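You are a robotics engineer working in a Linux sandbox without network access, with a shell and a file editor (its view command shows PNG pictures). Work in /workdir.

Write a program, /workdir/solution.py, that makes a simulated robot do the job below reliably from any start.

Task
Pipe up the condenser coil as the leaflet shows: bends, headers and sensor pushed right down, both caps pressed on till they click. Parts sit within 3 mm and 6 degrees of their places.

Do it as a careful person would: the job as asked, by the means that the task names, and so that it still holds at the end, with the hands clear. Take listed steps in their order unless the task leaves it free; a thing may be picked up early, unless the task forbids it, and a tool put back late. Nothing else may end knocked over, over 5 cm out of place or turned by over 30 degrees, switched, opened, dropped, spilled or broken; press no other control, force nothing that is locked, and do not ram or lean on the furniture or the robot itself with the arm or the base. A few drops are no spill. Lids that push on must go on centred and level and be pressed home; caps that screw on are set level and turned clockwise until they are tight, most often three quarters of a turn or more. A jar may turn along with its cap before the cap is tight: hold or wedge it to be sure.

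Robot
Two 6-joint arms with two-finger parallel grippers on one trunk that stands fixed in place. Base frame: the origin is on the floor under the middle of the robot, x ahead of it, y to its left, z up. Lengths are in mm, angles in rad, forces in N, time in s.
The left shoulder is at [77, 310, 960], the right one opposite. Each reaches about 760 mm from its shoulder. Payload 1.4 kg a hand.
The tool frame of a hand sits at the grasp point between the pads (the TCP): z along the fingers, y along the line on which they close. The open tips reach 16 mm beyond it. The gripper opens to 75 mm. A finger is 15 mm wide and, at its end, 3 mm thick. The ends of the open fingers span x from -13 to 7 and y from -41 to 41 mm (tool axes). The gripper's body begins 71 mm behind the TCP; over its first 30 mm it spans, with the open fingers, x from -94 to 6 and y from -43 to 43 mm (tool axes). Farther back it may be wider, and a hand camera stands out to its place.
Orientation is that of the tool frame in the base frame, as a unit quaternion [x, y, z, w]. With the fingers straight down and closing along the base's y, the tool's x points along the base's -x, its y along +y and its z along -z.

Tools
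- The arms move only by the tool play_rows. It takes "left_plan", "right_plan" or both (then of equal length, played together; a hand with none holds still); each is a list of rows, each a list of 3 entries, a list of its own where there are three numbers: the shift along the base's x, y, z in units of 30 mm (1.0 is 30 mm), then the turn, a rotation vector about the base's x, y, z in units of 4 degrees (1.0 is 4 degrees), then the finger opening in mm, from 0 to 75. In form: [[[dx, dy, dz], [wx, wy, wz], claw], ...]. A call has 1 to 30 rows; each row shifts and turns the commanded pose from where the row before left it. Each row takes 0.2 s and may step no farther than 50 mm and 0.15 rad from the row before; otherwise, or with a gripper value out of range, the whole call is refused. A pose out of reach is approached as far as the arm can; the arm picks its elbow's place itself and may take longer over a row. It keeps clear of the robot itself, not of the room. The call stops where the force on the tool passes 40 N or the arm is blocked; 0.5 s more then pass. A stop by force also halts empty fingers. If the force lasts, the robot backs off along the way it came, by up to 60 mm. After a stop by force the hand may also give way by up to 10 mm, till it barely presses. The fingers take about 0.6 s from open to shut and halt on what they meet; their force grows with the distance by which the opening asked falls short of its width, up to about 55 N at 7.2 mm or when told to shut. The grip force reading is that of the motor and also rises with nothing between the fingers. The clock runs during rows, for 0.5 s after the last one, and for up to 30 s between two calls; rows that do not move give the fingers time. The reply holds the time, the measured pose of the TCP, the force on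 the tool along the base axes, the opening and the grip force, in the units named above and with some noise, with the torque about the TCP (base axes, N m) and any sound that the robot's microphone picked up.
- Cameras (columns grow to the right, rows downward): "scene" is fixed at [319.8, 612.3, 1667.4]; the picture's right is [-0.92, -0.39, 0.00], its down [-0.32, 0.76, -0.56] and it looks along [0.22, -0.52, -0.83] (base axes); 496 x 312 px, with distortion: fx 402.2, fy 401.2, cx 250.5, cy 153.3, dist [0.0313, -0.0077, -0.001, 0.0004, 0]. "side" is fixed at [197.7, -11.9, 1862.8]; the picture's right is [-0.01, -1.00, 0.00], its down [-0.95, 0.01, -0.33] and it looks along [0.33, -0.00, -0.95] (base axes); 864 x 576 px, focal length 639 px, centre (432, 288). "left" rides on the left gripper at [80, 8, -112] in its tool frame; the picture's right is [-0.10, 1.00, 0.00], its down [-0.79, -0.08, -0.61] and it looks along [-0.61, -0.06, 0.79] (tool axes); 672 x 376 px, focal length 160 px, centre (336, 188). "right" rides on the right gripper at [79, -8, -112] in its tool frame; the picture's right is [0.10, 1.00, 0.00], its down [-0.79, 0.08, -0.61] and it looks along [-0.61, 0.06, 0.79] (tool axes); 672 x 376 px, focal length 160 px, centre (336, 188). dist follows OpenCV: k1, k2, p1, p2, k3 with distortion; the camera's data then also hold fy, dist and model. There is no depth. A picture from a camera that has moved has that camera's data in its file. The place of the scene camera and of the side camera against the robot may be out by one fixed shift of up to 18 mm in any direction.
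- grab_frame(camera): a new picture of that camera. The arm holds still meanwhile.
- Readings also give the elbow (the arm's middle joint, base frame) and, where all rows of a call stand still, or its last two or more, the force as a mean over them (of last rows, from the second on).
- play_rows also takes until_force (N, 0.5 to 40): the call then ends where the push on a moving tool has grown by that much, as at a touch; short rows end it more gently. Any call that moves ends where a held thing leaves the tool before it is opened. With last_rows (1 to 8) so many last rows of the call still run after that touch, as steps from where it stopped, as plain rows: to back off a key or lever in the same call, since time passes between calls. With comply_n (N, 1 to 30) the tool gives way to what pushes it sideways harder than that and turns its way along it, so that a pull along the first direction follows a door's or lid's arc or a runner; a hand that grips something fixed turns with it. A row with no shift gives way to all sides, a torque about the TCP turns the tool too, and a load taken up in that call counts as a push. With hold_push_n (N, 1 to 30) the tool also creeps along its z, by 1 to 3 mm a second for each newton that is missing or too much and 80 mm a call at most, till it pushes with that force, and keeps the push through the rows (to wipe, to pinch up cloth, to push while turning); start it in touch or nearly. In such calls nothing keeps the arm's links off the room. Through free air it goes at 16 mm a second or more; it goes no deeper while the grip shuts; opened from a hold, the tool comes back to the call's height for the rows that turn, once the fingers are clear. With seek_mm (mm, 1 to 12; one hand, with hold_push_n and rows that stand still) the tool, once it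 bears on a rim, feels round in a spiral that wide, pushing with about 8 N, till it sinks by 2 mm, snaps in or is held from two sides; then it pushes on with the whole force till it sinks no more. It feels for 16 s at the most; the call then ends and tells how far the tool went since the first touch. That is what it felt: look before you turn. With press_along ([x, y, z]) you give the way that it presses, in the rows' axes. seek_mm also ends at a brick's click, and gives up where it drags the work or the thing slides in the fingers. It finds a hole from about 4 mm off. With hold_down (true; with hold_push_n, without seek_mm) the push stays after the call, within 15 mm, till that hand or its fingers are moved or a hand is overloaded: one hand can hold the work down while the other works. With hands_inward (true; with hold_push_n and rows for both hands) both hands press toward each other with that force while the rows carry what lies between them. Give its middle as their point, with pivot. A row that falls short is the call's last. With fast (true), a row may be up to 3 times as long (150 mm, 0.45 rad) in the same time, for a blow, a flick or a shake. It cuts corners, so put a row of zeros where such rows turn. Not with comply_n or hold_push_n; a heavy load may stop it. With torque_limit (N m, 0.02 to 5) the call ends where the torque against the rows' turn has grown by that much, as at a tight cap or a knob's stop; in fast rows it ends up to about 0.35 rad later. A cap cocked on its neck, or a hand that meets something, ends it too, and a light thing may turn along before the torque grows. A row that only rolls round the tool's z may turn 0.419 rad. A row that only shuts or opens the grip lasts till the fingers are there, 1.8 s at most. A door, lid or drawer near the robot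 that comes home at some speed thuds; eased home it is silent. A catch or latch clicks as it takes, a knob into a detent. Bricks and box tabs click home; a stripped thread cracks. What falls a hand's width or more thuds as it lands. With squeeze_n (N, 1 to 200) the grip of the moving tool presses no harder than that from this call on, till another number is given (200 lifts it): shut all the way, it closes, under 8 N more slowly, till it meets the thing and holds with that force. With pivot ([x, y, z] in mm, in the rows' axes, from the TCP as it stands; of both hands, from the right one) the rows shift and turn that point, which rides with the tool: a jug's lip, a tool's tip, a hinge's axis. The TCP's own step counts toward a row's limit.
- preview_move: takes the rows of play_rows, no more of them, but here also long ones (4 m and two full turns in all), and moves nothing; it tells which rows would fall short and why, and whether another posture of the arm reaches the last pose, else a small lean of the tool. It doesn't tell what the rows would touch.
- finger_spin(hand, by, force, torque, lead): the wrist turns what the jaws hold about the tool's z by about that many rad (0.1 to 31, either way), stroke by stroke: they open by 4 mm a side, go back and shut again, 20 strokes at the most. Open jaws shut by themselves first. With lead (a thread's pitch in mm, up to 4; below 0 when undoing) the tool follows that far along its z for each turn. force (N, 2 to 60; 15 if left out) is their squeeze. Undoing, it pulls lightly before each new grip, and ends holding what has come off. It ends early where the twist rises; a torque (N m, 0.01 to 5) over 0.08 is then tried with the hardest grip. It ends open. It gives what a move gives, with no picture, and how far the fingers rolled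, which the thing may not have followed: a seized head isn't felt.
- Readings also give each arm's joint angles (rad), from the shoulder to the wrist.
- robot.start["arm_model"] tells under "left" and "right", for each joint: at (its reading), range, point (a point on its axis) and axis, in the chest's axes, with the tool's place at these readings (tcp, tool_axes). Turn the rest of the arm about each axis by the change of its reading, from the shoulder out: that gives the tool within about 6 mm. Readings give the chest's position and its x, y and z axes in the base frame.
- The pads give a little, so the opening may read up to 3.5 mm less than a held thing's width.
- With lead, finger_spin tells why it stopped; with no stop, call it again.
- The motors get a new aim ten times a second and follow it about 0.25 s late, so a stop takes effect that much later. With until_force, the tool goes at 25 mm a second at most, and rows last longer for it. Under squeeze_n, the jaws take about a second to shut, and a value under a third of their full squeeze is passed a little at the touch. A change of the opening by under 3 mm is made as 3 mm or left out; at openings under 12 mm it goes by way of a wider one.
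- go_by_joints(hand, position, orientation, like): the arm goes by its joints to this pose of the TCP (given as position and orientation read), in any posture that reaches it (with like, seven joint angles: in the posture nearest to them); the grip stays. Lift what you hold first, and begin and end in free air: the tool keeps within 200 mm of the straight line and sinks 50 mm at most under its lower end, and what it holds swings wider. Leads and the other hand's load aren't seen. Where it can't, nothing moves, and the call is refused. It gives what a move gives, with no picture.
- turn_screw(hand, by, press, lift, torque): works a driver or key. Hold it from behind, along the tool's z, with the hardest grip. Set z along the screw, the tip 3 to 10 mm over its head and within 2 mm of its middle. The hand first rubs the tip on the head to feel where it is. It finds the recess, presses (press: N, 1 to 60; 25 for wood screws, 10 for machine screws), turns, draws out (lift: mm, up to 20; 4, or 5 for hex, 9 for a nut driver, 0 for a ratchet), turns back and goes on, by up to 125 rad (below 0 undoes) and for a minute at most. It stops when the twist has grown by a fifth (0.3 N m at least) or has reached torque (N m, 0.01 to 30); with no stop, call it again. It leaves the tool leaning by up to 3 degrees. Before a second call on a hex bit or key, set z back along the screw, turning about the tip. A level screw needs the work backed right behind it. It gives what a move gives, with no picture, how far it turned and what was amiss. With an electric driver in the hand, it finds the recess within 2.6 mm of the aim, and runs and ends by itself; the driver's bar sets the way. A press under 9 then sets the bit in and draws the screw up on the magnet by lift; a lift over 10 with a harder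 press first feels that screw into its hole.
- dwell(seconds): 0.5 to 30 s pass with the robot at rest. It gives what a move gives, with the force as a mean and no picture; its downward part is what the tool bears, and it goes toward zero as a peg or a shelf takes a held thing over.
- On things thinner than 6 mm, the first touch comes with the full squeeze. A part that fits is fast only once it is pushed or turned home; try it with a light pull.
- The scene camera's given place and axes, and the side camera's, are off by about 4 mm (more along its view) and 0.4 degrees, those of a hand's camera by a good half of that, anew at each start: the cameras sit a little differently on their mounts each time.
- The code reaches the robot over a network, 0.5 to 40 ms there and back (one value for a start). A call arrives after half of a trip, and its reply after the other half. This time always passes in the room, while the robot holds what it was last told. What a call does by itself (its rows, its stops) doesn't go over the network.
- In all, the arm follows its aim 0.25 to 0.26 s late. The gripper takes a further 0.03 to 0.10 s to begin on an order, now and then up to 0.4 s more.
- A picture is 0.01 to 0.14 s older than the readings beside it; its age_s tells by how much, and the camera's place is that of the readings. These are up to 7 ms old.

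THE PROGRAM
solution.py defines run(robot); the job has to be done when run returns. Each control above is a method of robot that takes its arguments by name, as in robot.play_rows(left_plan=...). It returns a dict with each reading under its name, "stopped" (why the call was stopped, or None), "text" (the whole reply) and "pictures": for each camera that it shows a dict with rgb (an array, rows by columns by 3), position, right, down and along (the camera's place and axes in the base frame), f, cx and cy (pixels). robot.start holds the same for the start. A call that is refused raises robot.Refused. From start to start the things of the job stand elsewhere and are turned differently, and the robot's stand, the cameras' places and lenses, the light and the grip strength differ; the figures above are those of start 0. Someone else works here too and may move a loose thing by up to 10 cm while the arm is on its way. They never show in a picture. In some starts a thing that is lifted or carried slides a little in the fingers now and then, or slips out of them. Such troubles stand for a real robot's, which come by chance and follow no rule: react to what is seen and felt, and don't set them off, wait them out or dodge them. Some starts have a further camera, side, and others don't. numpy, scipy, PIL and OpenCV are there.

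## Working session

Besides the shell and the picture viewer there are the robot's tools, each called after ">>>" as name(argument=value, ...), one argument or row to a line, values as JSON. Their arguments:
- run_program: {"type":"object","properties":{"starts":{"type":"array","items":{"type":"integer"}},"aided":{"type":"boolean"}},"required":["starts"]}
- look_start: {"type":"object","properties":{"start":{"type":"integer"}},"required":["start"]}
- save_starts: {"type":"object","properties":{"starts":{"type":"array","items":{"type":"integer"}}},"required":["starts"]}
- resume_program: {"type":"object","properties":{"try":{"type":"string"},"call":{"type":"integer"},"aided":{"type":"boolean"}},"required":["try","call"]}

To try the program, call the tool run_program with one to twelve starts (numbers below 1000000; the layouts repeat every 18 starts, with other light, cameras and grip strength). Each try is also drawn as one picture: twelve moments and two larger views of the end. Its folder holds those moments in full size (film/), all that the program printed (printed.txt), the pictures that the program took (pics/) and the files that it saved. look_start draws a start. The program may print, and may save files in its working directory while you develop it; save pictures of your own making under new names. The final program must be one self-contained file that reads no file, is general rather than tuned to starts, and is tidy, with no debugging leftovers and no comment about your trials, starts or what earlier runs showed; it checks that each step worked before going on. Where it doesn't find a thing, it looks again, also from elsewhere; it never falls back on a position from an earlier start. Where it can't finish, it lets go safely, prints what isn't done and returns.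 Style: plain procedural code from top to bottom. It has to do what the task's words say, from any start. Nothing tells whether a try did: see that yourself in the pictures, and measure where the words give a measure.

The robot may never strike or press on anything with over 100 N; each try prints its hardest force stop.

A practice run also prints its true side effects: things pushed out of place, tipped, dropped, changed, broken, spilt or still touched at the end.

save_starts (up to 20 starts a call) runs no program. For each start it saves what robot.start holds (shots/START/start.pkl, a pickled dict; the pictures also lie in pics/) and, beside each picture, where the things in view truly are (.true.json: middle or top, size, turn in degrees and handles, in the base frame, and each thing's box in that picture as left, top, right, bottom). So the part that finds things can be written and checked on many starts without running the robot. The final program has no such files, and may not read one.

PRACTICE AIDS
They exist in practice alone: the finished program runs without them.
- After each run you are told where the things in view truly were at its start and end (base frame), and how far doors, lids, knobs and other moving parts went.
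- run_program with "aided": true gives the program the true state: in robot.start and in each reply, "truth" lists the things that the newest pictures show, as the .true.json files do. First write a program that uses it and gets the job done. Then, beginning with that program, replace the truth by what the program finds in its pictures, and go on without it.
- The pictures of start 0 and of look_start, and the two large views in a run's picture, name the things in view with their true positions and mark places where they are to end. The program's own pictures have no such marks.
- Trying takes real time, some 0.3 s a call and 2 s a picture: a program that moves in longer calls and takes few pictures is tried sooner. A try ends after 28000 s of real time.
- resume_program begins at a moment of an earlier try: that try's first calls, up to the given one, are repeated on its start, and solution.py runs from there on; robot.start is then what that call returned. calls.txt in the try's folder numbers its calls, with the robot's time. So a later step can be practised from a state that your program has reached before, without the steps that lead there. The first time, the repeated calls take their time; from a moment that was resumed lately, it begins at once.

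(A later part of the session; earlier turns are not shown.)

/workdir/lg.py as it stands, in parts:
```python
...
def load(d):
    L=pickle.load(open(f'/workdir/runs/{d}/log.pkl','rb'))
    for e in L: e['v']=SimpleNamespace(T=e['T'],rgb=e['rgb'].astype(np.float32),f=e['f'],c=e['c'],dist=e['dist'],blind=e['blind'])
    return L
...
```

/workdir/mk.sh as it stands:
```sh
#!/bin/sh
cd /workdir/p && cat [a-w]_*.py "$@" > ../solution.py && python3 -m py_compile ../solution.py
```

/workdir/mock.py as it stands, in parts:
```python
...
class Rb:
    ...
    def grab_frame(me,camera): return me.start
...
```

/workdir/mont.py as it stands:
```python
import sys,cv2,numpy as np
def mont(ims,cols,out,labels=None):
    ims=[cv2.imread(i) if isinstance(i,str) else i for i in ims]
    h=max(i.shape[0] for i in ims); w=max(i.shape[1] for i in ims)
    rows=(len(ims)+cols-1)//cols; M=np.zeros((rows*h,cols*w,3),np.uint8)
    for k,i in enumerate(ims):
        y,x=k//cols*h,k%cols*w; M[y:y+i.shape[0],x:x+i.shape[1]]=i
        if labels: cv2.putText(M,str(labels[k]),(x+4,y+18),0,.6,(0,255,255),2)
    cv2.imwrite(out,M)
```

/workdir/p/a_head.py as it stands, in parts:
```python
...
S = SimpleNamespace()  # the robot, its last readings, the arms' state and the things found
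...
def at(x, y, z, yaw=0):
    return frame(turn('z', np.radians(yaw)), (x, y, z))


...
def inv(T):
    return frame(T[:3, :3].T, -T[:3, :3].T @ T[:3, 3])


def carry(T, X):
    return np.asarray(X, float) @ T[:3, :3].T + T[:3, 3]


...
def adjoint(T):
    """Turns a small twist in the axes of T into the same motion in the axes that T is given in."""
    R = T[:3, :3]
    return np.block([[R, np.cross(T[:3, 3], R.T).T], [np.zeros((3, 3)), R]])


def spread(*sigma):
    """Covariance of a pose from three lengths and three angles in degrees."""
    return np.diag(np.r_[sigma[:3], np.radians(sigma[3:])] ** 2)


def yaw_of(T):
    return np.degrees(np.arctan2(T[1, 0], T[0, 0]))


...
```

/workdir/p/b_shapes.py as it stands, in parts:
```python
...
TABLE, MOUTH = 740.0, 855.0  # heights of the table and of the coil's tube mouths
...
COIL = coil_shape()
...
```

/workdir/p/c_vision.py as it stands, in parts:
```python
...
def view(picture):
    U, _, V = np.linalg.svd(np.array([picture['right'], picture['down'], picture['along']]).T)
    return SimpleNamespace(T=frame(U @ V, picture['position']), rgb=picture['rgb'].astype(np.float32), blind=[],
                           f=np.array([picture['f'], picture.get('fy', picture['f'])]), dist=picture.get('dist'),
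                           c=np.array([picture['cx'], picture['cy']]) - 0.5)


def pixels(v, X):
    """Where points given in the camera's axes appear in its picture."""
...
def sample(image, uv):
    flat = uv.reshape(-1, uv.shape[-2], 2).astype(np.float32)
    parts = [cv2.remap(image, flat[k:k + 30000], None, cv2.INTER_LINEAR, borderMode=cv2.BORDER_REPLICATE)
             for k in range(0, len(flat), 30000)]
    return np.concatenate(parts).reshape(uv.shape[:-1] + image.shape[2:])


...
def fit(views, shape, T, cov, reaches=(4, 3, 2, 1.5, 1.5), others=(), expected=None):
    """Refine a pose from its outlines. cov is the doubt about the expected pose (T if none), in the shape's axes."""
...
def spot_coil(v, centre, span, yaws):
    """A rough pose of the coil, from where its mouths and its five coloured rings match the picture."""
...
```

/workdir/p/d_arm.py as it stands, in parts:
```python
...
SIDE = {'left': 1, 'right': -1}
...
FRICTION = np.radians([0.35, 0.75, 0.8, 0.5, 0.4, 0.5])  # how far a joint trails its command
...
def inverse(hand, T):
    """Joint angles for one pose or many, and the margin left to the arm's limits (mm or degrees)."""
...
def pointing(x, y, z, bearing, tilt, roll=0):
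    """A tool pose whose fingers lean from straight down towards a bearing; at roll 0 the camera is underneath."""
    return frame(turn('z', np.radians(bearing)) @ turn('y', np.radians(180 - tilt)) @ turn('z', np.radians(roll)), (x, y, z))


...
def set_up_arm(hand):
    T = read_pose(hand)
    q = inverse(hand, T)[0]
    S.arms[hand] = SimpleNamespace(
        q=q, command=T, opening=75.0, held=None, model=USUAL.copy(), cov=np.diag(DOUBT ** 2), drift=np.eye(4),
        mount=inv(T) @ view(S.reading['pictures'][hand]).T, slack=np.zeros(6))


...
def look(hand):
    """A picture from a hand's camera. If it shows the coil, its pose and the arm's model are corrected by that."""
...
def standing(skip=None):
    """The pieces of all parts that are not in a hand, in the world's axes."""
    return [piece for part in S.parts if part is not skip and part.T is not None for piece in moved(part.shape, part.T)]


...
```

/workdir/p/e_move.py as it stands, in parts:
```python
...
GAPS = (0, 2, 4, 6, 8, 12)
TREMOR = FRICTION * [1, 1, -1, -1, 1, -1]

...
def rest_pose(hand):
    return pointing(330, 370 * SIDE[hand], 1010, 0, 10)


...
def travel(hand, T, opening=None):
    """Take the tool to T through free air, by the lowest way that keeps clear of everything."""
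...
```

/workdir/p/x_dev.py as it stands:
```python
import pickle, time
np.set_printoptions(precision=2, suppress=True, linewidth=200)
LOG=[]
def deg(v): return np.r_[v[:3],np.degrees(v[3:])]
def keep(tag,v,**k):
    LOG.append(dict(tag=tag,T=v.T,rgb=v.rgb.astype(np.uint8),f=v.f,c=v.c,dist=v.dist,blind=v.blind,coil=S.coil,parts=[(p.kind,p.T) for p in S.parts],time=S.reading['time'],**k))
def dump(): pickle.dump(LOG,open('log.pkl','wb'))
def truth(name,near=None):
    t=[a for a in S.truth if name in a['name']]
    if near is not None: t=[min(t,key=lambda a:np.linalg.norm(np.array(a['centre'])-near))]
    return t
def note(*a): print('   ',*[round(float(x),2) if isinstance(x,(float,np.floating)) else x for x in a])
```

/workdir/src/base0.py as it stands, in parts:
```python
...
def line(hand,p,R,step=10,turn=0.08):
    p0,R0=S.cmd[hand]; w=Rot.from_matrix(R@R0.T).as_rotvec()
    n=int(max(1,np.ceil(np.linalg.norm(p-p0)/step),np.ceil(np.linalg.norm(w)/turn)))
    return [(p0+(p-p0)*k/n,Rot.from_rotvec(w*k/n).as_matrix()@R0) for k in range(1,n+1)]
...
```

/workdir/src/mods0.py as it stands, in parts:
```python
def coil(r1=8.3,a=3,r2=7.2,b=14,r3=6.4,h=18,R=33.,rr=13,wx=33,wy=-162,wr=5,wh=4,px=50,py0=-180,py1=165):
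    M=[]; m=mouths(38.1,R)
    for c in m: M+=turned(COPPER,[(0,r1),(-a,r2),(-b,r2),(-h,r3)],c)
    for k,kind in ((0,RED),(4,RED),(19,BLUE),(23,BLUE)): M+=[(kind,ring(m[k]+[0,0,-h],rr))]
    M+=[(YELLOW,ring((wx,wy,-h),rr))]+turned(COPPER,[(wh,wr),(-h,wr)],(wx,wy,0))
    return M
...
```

>>> run_program(
  starts=[2,7],
)

```text
start 2: the program crashed; ended at 141 s after 32 calls; force stops 0; side effects: none; picture: runs/019_start2/film.png
truly, at the start (base frame, mm): copper coil bend middle [467.0, 172.0, 766.0], turned 3.0 degrees; copper coil bend middle [469.0, 130.0, 766.0], turned 3.0 degrees; copper coil bend middle [471.0, 88.0, 766.0], turned 3.0 degrees; copper coil bend middle [473.0, 46.0, 766.0], turned 3.0 degrees; copper coil bend middle [475.0, 4.0, 766.0], turned 3.0 degrees; copper coil bend middle [477.0, -38.0, 766.0], turned 3.0 degrees; copper coil bend middle [479.0, -80.0, 766.0], turned 3.0 degrees; copper coil bend middle [482.0, -122.0, 766.0], turned 3.0 degrees; copper coil bend middle [484.0, -164.0, 766.0], turned 3.0 degrees; copper coil bend middle [486.0, -206.0, 766.0], turned 3.0 degrees; inlet header middle [666.0, 281.0, 793.0], turned 3.0 degrees; outlet header middle [682.0, -258.0, 793.0], turned 0.0 degrees; yellow coil sensor middle [540.0, -254.0, 767.0], turned -176.0 degrees; red header cap middle [705.0, 344.0, 749.0], turned -115.0 degrees; blue header cap middle [666.0, -418.0, 749.0], turned 157.0 degrees
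truly, at the end (base frame, mm): copper coil bend middle [467.0, 172.0, 766.0], turned 3.0 degrees; copper coil bend middle [469.0, 130.0, 766.0], turned 3.0 degrees; copper coil bend middle [471.0, 88.0, 766.0], turned 3.0 degrees; copper coil bend middle [473.0, 46.0, 766.0], turned 3.0 degrees; copper coil bend middle [475.0, 4.0, 766.0], turned 3.0 degrees; copper coil bend middle [477.0, -38.0, 766.0], turned 3.0 degrees; copper coil bend middle [479.0, -80.0, 766.0], turned 3.0 degrees; copper coil bend middle [482.0, -122.0, 766.0], turned 3.0 degrees; copper coil bend middle [484.0, -164.0, 766.0], turned 3.0 degrees; copper coil bend middle [486.0, -206.0, 766.0], turned 3.0 degrees; inlet header middle [666.0, 281.0, 793.0], turned 3.0 degrees; outlet header middle [682.0, -258.0, 793.0], turned 0.0 degrees; yellow coil sensor middle [540.0, -254.0, 767.0], turned -176.0 degrees; red header cap middle [705.0, 344.0, 749.0], turned -115.0 degrees; blue header cap middle [666.0, -418.0, 749.0], turned 157.0 degrees; bend holder block middle [476.0, -17.0, 747.0], turned -87.0 degrees
right 35.90008906117646
friction [0.28 0.94 0.33 0.38 0.3  0.29]
1.6 x1     std [0.05 0.35 0.33 0.19 0.13 0.09 0.64 0.56 3.1 ] mean [-0.04 -0.38 -2.  ]
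2.6 x1     std [0.11 0.21 0.38 0.28 0.12 0.11 0.57 0.97 3.12] mean [-0.16  0.23 -2.05]
2.6 x1 P3  std [0.12 0.22 0.23 0.25 0.07 0.06 0.77 1.01 1.68] mean [-0.53  0.   -3.21]
Traceback (most recent call last):
  File "solution.py", line 760, in run
    play(hand,steps(hand,commanded(hand),a,40)+[a]+steps(hand,a,Q,40)+[Q+(-1)**i*a*FRICTION*pat for i,a in enumerate(amps) for _ in range(rep)]+[Q])
    ~~~~^^^^^^^^^^^^^^^^^^^^^^^^^^^^^^^^^^^^^^^^^^^^^^^^^^^^^^^^^^^^^^^^^^^^^^^^^^^^^^^^^^^^^^^^^^^^^^^^^^^^^^^^^^^^^^^^^^^^^^^^^^^^^^^^^^^^^^^^^^^^
  File "solution.py", line 458, in play
    take_reading(S.robot.play_rows(**{hand + '_plan': rows}, **options))
                 ~~~~~~~~~~~~~~~~~^^^^^^^^^^^^^^^^^^^^^^^^^^^^^^^^^^^^^
Refused: row 5 steps farther than a row can; nothing moved

start 7: the program crashed; ended at 143 s after 32 calls; force stops 0; side effects: none; picture: runs/019_start7/film.png
truly, at the start (base frame, mm): copper coil bend middle [483.0, 156.0, 766.0], turned 5.0 degrees; copper coil bend middle [487.0, 114.0, 766.0], turned 5.0 degrees; copper coil bend middle [490.0, 72.0, 766.0], turned 5.0 degrees; copper coil bend middle [494.0, 30.0, 766.0], turned 5.0 degrees; copper coil bend middle [497.0, -12.0, 766.0], turned 5.0 degrees; copper coil bend middle [501.0, -53.0, 766.0], turned 5.0 degrees; copper coil bend middle [504.0, -95.0, 766.0], turned 5.0 degrees; copper coil bend middle [507.0, -137.0, 766.0], turned 5.0 degrees; copper coil bend middle [511.0, -179.0, 766.0], turned 5.0 degrees; copper coil bend middle [514.0, -221.0, 766.0], turned 5.0 degrees; inlet header middle [599.0, 346.0, 793.0], turned 24.0 degrees; outlet header middle [742.0, -208.0, 793.0], turned -4.0 degrees; yellow coil sensor middle [555.0, -335.0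, 767.0], turned 177.0 degrees; red header cap middle [780.0, 398.0, 749.0], turned -163.0 degrees; blue header cap middle [741.0, -276.0, 749.0], turned -52.0 degrees; bend holder block middle [499.0, -32.0, 747.0], turned -85.0 degrees
truly, at the end (base frame, mm): copper coil bend middle [483.0, 156.0, 766.0], turned 5.0 degrees; copper coil bend middle [487.0, 114.0, 766.0], turned 5.0 degrees; copper coil bend middle [490.0, 72.0, 766.0], turned 5.0 degrees; copper coil bend middle [494.0, 30.0, 766.0], turned 5.0 degrees; copper coil bend middle [497.0, -12.0, 766.0], turned 5.0 degrees; copper coil bend middle [501.0, -53.0, 766.0], turned 5.0 degrees; copper coil bend middle [504.0, -95.0, 766.0], turned 5.0 degrees; copper coil bend middle [507.0, -137.0, 766.0], turned 5.0 degrees; copper coil bend middle [511.0, -179.0, 766.0], turned 5.0 degrees; copper coil bend middle [514.0, -221.0, 766.0], turned 5.0 degrees; inlet header middle [599.0, 346.0, 793.0], turned 24.0 degrees; outlet header middle [742.0, -208.0, 793.0], turned -4.0 degrees; yellow coil sensor middle [555.0, -335.0, 767.0], turned 177.0 degrees; red header cap middle [780.0, 398.0, 749.0], turned -163.0 degrees; blue header cap middle [741.0, -276.0, 749.0], turned -52.0 degrees; bend holder block middle [499.0, -32.0, 747.0], turned -85.0 degrees
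right 35.90008906117646
friction [0.27 0.79 0.35 0.26 0.29 0.38]
1.6 x1     std [0.04 0.4  0.43 0.37 0.06 0.08 0.56 0.36 2.75] mean [-0.56 -0.26 -3.22]
2.6 x1     std [0.06 0.16 0.29 0.25 0.13 0.11 0.48 0.42 1.62] mean [-0.78 -0.26 -2.86]
2.6 x1 P3  std [0.1  0.16 0.28 0.19 0.1  0.07 0.64 0.76 1.69] mean [-0.3  -0.26 -4.47]
Traceback (most recent call last):
  File "solution.py", line 760, in run
    play(hand,steps(hand,commanded(hand),a,40)+[a]+steps(hand,a,Q,40)+[Q+(-1)**i*a*FRICTION*pat for i,a in enumerate(amps) for _ in range(rep)]+[Q])
    ~~~~^^^^^^^^^^^^^^^^^^^^^^^^^^^^^^^^^^^^^^^^^^^^^^^^^^^^^^^^^^^^^^^^^^^^^^^^^^^^^^^^^^^^^^^^^^^^^^^^^^^^^^^^^^^^^^^^^^^^^^^^^^^^^^^^^^^^^^^^^^^^
  File "solution.py", line 458, in play
    take_reading(S.robot.play_rows(**{hand + '_plan': rows}, **options))
                 ~~~~~~~~~~~~~~~~~^^^^^^^^^^^^^^^^^^^^^^^^^^^^^^^^^^^^^
Refused: row 5 steps farther than a row can; nothing moved
```

```bash
cd /workdir && python3 - <<'E'
s=open('p/x5.py').read()
a=s.index("        P1=");b=s.index("            E=[]")
s=s[:a]+"""        P1=np.radians([.33,.95,-.7,-.4,.35,-.35]); P3=np.radians([.33,.95,-.7,.4,-.35,.35]); P4=np.radians([.33,.95,-1.1,.4,-.35,.35])
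        for name,amps,rep,pat in (('2.6 x1 P4',np.linspace(2.6,.6,22),1,P4),('1.6 x2 P1',np.linspace(1.6,.5,11),2,P1),('1.6 x2 P3',np.linspace(1.6,.5,11),2,P3),('1.6 x2 P4',np.linspace(1.6,.4,11),2,P4),('1.4 x3 P3',np.linspace(1.4,.6,8),3,P3)):
"""+s[b:].replace("a*FRICTION*pat","a*pat")
open('p/x5.py','w').write(s)
E
./mk.sh x_dev.py x5.py
```

```text
(no output)
```

>>> run_program(
  starts=[2,7],
)

```text
start 2: the program ran to its end; ended at 768 s after 140 calls; force stops 0; side effects: none; picture: runs/020_start2/film.png
truly, at the start (base frame, mm): copper coil bend middle [467.0, 172.0, 766.0], turned 3.0 degrees; copper coil bend middle [469.0, 130.0, 766.0], turned 3.0 degrees; copper coil bend middle [471.0, 88.0, 766.0], turned 3.0 degrees; copper coil bend middle [473.0, 46.0, 766.0], turned 3.0 degrees; copper coil bend middle [475.0, 4.0, 766.0], turned 3.0 degrees; copper coil bend middle [477.0, -38.0, 766.0], turned 3.0 degrees; copper coil bend middle [479.0, -80.0, 766.0], turned 3.0 degrees; copper coil bend middle [482.0, -122.0, 766.0], turned 3.0 degrees; copper coil bend middle [484.0, -164.0, 766.0], turned 3.0 degrees; copper coil bend middle [486.0, -206.0, 766.0], turned 3.0 degrees; inlet header middle [666.0, 281.0, 793.0], turned 3.0 degrees; outlet header middle [682.0, -258.0, 793.0], turned 0.0 degrees; yellow coil sensor middle [540.0, -254.0, 767.0], turned -176.0 degrees; red header cap middle [705.0, 344.0, 749.0], turned -115.0 degrees; blue header cap middle [666.0, -418.0, 749.0], turned 157.0 degrees
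truly, at the end (base frame, mm): copper coil bend middle [467.0, 172.0, 766.0], turned 3.0 degrees; copper coil bend middle [469.0, 130.0, 766.0], turned 3.0 degrees; copper coil bend middle [471.0, 88.0, 766.0], turned 3.0 degrees; copper coil bend middle [473.0, 46.0, 766.0], turned 3.0 degrees; copper coil bend middle [475.0, 4.0, 766.0], turned 3.0 degrees; copper coil bend middle [477.0, -38.0, 766.0], turned 3.0 degrees; copper coil bend middle [479.0, -80.0, 766.0], turned 3.0 degrees; copper coil bend middle [482.0, -122.0, 766.0], turned 3.0 degrees; copper coil bend middle [484.0, -164.0, 766.0], turned 3.0 degrees; copper coil bend middle [486.0, -206.0, 766.0], turned 3.0 degrees; inlet header middle [666.0, 281.0, 793.0], turned 3.0 degrees; outlet header middle [682.0, -258.0, 793.0], turned 0.0 degrees; yellow coil sensor middle [540.0, -254.0, 767.0], turned -176.0 degrees; red header cap middle [705.0, 344.0, 749.0], turned -115.0 degrees; blue header cap middle [666.0, -418.0, 749.0], turned 157.0 degrees; sensor holder block middle [620.0, -345.0, 747.0], turned -90.0 degrees
right 35.90008906117646
friction [0.31 0.91 0.37 0.37 0.28 0.37]
2.6 x1 P4  std [0.06 0.31 0.59 0.4  0.11 0.08 0.63 0.82 2.88] mean [-0.15  0.25 -1.79]
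1.6 x2 P1  std [0.06 0.17 0.4  0.33 0.11 0.07 0.78 0.65 1.9 ] mean [ 0.02 -0.1  -1.89]
1.6 x2 P3  std [0.06 0.2  0.37 0.28 0.1  0.09 0.52 0.41 2.42] mean [-0.79  0.16 -1.93]
1.6 x2 P4  std [0.09 0.16 0.39 0.19 0.12 0.12 1.05 0.58 2.7 ] mean [-0.83 -0.15 -3.29]
1.4 x3 P3  std [0.07 0.19 0.36 0.31 0.06 0.09 0.75 0.73 1.32] mean [-0.83 -0.04 -4.05]
left 44.4052354267659
friction [0.26 1.1  0.36 0.4  0.44 0.47]
2.6 x1 P4  std [0.06 0.14 0.27 0.2  0.04 0.02 0.58 0.43 1.56] mean [-0.36  0.15 -1.52]
1.6 x2 P1  std [0.05 0.3  0.62 0.34 0.17 0.07 1.68 0.6  2.63] mean [-0.42  0.45 -1.88]
1.6 x2 P3  std [0.08 0.22 0.21 0.2  0.08 0.05 0.62 0.74 1.93] mean [-0.78 -0.07 -2.76]
1.6 x2 P4  std [0.08 0.17 0.41 0.34 0.1  0.04 0.47 0.67 2.2 ] mean [-0.55  0.6  -1.77]
1.4 x3 P3  std [0.11 0.28 0.27 0.12 0.1  0.11 0.85 1.05 2.57] mean [-0.91 -0.15 -4.86]
left 67.06008622033356
friction [0.39 0.77 0.52 0.23 0.5  0.5 ]
2.6 x1 P4  std [0.14 0.1  0.2  0.21 0.12 0.1  0.76 0.76 1.  ] mean [-1.29  0.27 -1.12]
1.6 x2 P1  std [0.11 0.09 0.16 0.22 0.12 0.08 0.9  0.71 0.61] mean [-0.31 -0.05 -0.73]
1.6 x2 P3  std [0.06 0.1  0.18 0.17 0.09 0.09 0.94 0.49 0.88] mean [-0.77  0.19 -1.34]
1.6 x2 P4  std [0.06 0.1  0.28 0.22 0.1  0.13 0.94 0.49 1.51] mean [-1.    0.13 -0.67]
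1.4 x3 P3  std [0.08 0.11 0.2  0.16 0.05 0.13 0.71 0.72 0.9 ] mean [-1.1   0.15 -1.58]

start 7: the program ran to its end; ended at 772 s after 140 calls; force stops 0; side effects: none; picture: runs/020_start7/film.png
truly, at the start (base frame, mm): copper coil bend middle [483.0, 156.0, 766.0], turned 5.0 degrees; copper coil bend middle [487.0, 114.0, 766.0], turned 5.0 degrees; copper coil bend middle [490.0, 72.0, 766.0], turned 5.0 degrees; copper coil bend middle [494.0, 30.0, 766.0], turned 5.0 degrees; copper coil bend middle [497.0, -12.0, 766.0], turned 5.0 degrees; copper coil bend middle [501.0, -53.0, 766.0], turned 5.0 degrees; copper coil bend middle [504.0, -95.0, 766.0], turned 5.0 degrees; copper coil bend middle [507.0, -137.0, 766.0], turned 5.0 degrees; copper coil bend middle [511.0, -179.0, 766.0], turned 5.0 degrees; copper coil bend middle [514.0, -221.0, 766.0], turned 5.0 degrees; inlet header middle [599.0, 346.0, 793.0], turned 24.0 degrees; outlet header middle [742.0, -208.0, 793.0], turned -4.0 degrees; yellow coil sensor middle [555.0, -335.0, 767.0], turned 177.0 degrees; red header cap middle [780.0, 398.0, 749.0], turned -163.0 degrees; blue header cap middle [741.0, -276.0, 749.0], turned -52.0 degrees; bend holder block middle [499.0, -32.0, 747.0], turned -85.0 degrees
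truly, at the end (base frame, mm): copper coil bend middle [483.0, 156.0, 766.0], turned 5.0 degrees; copper coil bend middle [487.0, 114.0, 766.0], turned 5.0 degrees; copper coil bend middle [490.0, 72.0, 766.0], turned 5.0 degrees; copper coil bend middle [494.0, 30.0, 766.0], turned 5.0 degrees; copper coil bend middle [497.0, -12.0, 766.0], turned 5.0 degrees; copper coil bend middle [501.0, -53.0, 766.0], turned 5.0 degrees; copper coil bend middle [504.0, -95.0, 766.0], turned 5.0 degrees; copper coil bend middle [507.0, -137.0, 766.0], turned 5.0 degrees; copper coil bend middle [511.0, -179.0, 766.0], turned 5.0 degrees; copper coil bend middle [514.0, -221.0, 766.0], turned 5.0 degrees; inlet header middle [599.0, 346.0, 793.0], turned 24.0 degrees; outlet header middle [742.0, -208.0, 793.0], turned -4.0 degrees; yellow coil sensor middle [555.0, -335.0, 767.0], turned 177.0 degrees; red header cap middle [780.0, 398.0, 749.0], turned -163.0 degrees; blue header cap middle [741.0, -276.0, 749.0], turned -52.0 degrees; header holder block middle [599.0, 346.0, 747.0], turned -66.0 degrees
right 35.90008906117646
friction [0.27 0.9  0.39 0.47 0.41 0.4 ]
2.6 x1 P4  std [0.06 0.15 0.26 0.21 0.08 0.1  0.67 0.53 2.08] mean [-0.36 -0.49 -2.6 ]
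1.6 x2 P1  std [0.03 0.21 0.34 0.21 0.14 0.09 0.74 0.67 3.72] mean [-0.53 -0.21 -3.46]
1.6 x2 P3  std [0.06 0.1  0.35 0.3  0.05 0.08 0.62 0.48 1.95] mean [-0.35  0.09 -3.75]
1.6 x2 P4  std [0.04 0.21 0.48 0.36 0.09 0.08 0.66 0.43 2.04] mean [-0.44 -0.34 -2.89]
1.4 x3 P3  std [0.06 0.19 0.24 0.33 0.12 0.06 0.55 0.65 1.77] mean [-0.34 -0.04 -3.85]
left 44.4052354267659
friction [0.25 1.07 0.25 0.59 0.42 0.33]
2.6 x1 P4  std [0.02 0.16 0.22 0.23 0.07 0.09 0.47 0.21 1.47] mean [-0.71  0.16 -2.66]
1.6 x2 P1  std [0.05 0.14 0.28 0.22 0.18 0.07 0.61 0.3  1.73] mean [-0.39  0.19 -2.46]
1.6 x2 P3  std [0.1  0.15 0.35 0.29 0.11 0.11 0.52 0.83 2.25] mean [-0.21  1.15 -2.37]
1.6 x2 P4  std [0.09 0.14 0.4  0.31 0.07 0.08 0.42 1.01 1.34] mean [-0.16  0.39 -1.45]
1.4 x3 P3  std [0.06 0.22 0.24 0.25 0.07 0.06 0.3  0.62 1.82] mean [-0.95  0.38 -4.92]
left 67.06008622033356
friction [0.32 0.93 0.31 0.44 0.46 0.32]
2.6 x1 P4  std [0.08 0.13 0.15 0.12 0.17 0.09 0.77 0.51 0.87] mean [-0.97 -0.01 -1.46]
1.6 x2 P1  std [0.05 0.13 0.12 0.17 0.09 0.11 0.76 0.48 0.79] mean [-0.7   0.4  -0.73]
1.6 x2 P3  std [0.06 0.08 0.18 0.17 0.06 0.11 0.47 0.36 0.53] mean [-0.72  0.21 -0.89]
1.6 x2 P4  std [0.09 0.11 0.14 0.25 0.07 0.14 0.89 0.48 1.22] mean [-0.45  0.54 -1.06]
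1.4 x3 P3  std [0.09 0.12 0.21 0.11 0.13 0.09 0.79 0.51 0.67] mean [-0.9   0.7  -1.31]
```

```bash
cd /workdir && cat > t1.py <<'E'
from lg import *
ims=[]
for s in range(18):
    st=pickle.load(open(f'shots/{s}/start.pkl','rb')); v=view(st['pictures']['scene'])
    C=fit([v],COIL,spot_coil(v, np.array([640, 25, MOUTH]), (150, 225, 0), range(-12, 13, 4)),spread(10, 10, .1, .01, .01, 3),(2,1.5,1.5)).T
    v=view(st['pictures']['side'])
    y,x=np.meshgrid(np.arange(560,-560,-3.5),np.arange(1120,330,-3.5)); P=np.stack([x,y,x*0+740],-1)
    im=sample(v.rgb,pixels(v,carry(inv(v.T),P)))[...,::-1].astype(np.uint8).copy()
    for dx in (100,150): cv2.line(im,(int((560-C[1,3]-250)/3.5),int((1120-C[0,3]-dx)/3.5)),(int((560-C[1,3]+250)/3.5),int((1120-C[0,3]-dx)/3.5)),(0,255,0))
    ims.append(im); print(s,C[:2,3].round(),round(yaw_of(C),1),end='; ')
mont(ims,5,'v/a.png',range(18))
E
python3 t1.py
```

```text
0 [650.  56.] 0.1; 1 [588.   0.] 0.2; 2 [661.  -0.] 0.1; 3 [665. -14.] -0.2; 4 [649. 103.] 0.2; 5 [646.  17.] 0.6; 6 [663.   2.] -0.2; 7 [631.  60.] -0.0; 8 [660.  52.] 0.2; 9 [657.  99.] -0.1; 10 [662. -11.] -0.2; 11 [663.  89.] -0.1; 12 [602.  45.] -0.2; 13 [638. -49.] -0.3; 14 [651. 101.] 0.2; 15 [636.  98.] -0.1; 16 [608. -13.] -0.3; 17 [610.  28.] 0.2; 
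```

View /workdir/v/a.png

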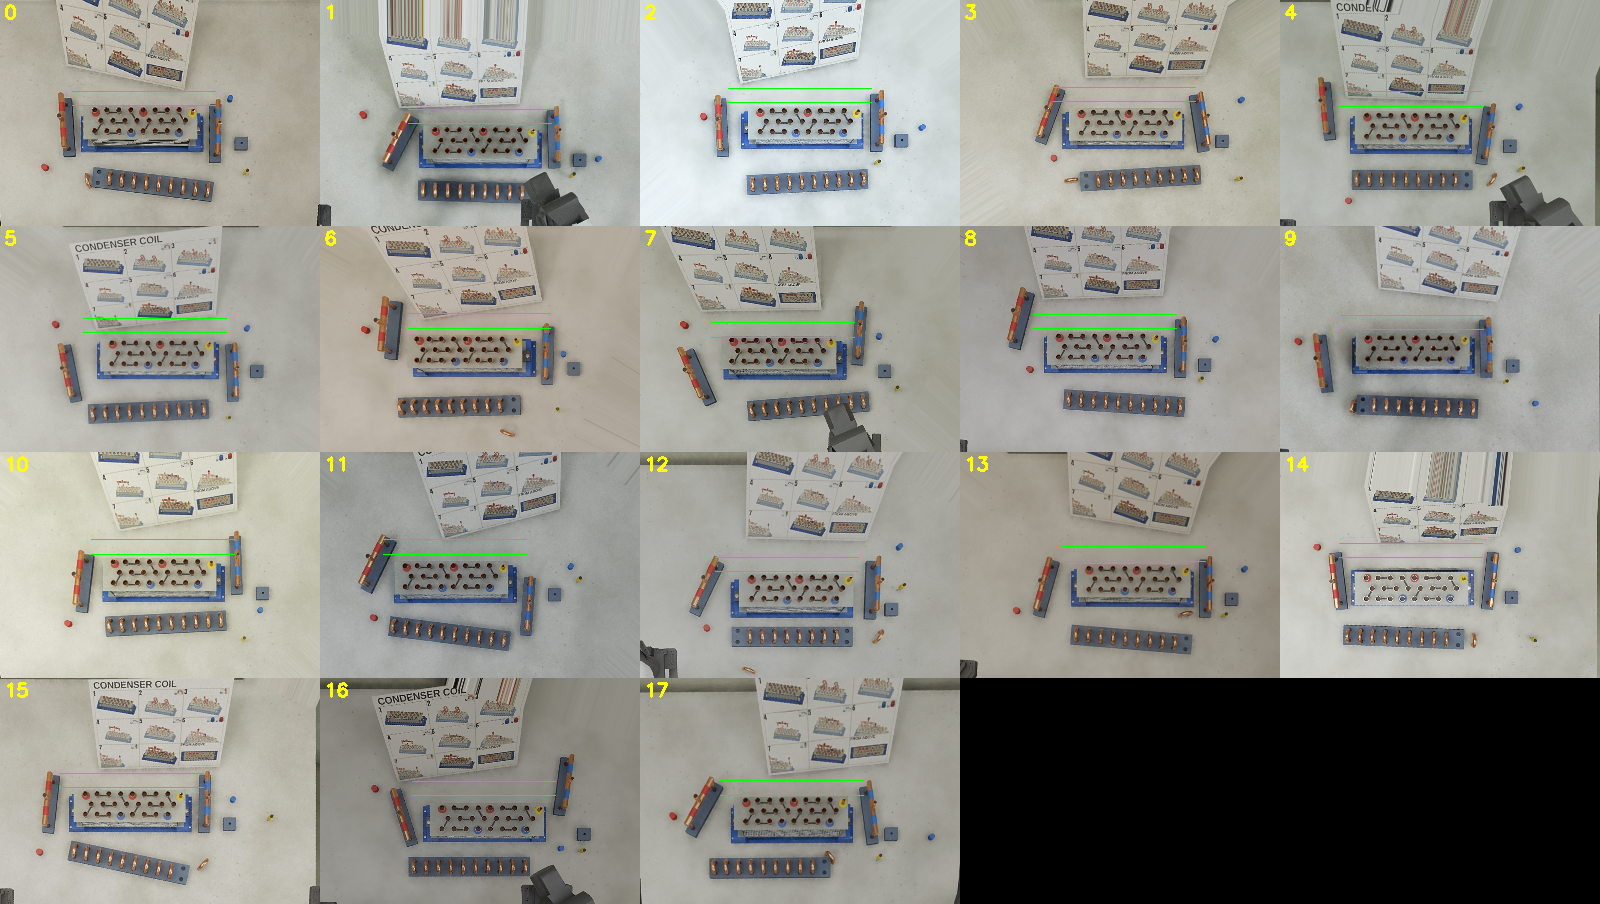

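```bash
cd /workdir && python3 - <<'E'
s=open('p/e_move.py').read()
s=s.replace("TREMOR = FRICTION * [1, 1, -1, -1, 1, -1]","TREMOR = np.radians([0.3, 0.95, -0.85, 0.3, -0.35, 0.35])  # about each joint's friction, phased so that the tool moves little")
open('p/e_move.py','w').write(s)
E
cat > p/f_survey.py <<'E'
# ---------------------------------------------------------------- finding the things

def survey_poses(hand):
    """Three views of the coil, which show how the arm errs, and three of the table."""
    (x, y), s = S.coil[:2, 3], SIDE[hand]
    return [pointing(x - 110, y + s * 110, 960, -s * 20, 35), pointing(x - 60, y + s * 90, 950, -s * 15, 45, 80),
            pointing(x - 90, y + s * 60, 950, -s * 20, 45, -70), pointing(430, y / 2 + s * 90, 930, -s * 10, 5),
            pointing(560, y + s * 350, 930, 0, 25, s * 25), pointing(400, y / 2 + s * 330, 930, 0, 0)]


def fixed_views():
    """Pictures from the fixed cameras, each placed by how it sees the coil."""
    views = []
    for name in [name for name in ('scene', 'side') if name in S.robot.start['pictures']]:
        v = view(S.robot.grab_frame(camera=name)['pictures'][name])
        A = adjoint(inv(S.coil) @ v.T)
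        start = spot_coil(v, S.coil[:3, 3], (18, 18, 0), [yaw_of(S.coil)])
        found = fit([v], COIL, start, A @ spread(6, 6, 8, 0.4, 0.4, 0.4) @ A.T, (2, 1.5, 1.5), standing(), S.coil)
        v.T = S.coil @ inv(found.T) @ v.T
        views.append(v)
    return views


def tour():
    views = []
    for hand in SIDE:
        for T in survey_poses(hand):
            travel(hand, T, 75)
            views.append(look(hand))
        travel(hand, rest_pose(hand))
    return views + fixed_views()


E
cat > p/x7.py <<'E'
def run(robot):
    S.robot, S.reading, S.arms, S.parts, S.fixtures = robot, robot.start, {}, [], []
    for hand in SIDE: set_up_arm(hand)
    v = view(robot.start['pictures']['scene'])
    T = spot_coil(v, np.array([640, 25, MOUTH]), (150, 225, 0), range(-12, 13, 4))
    S.coil = fit([v], COIL, T, spread(10, 10, .1, .01, .01, 3), (2, 1.5, 1.5)).T
    for hand in SIDE: travel(hand, rest_pose(hand))
    V=tour()
    for v in V: keep('s',v,anchored=getattr(v,'anchored',None))
    print(''.join(str(int(v.anchored)) for v in V[:12]),[S.arms[h].model[6:9].round(1) for h in SIDE]); dump()
E
./mk.sh x_dev.py x7.py; python3 - <<'E'
from lg import *
for c in ((588,0),(665,-49),(665,103)):
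    S.coil=at(*c,855); print([[round(float(inverse(h,T)[1])) for T in survey_poses(h)] for h in SIDE])
E
```

```text
[[53, 51, 44, 13, 37, 18], [53, 34, 60, 13, 37, 18]]
[[34, 51, 43, 10, 37, 18], [47, 41, 52, 15, 36, 18]]
[[48, 38, 56, 17, 33, 17], [10, 28, 27, 5, 36, 18]]
```

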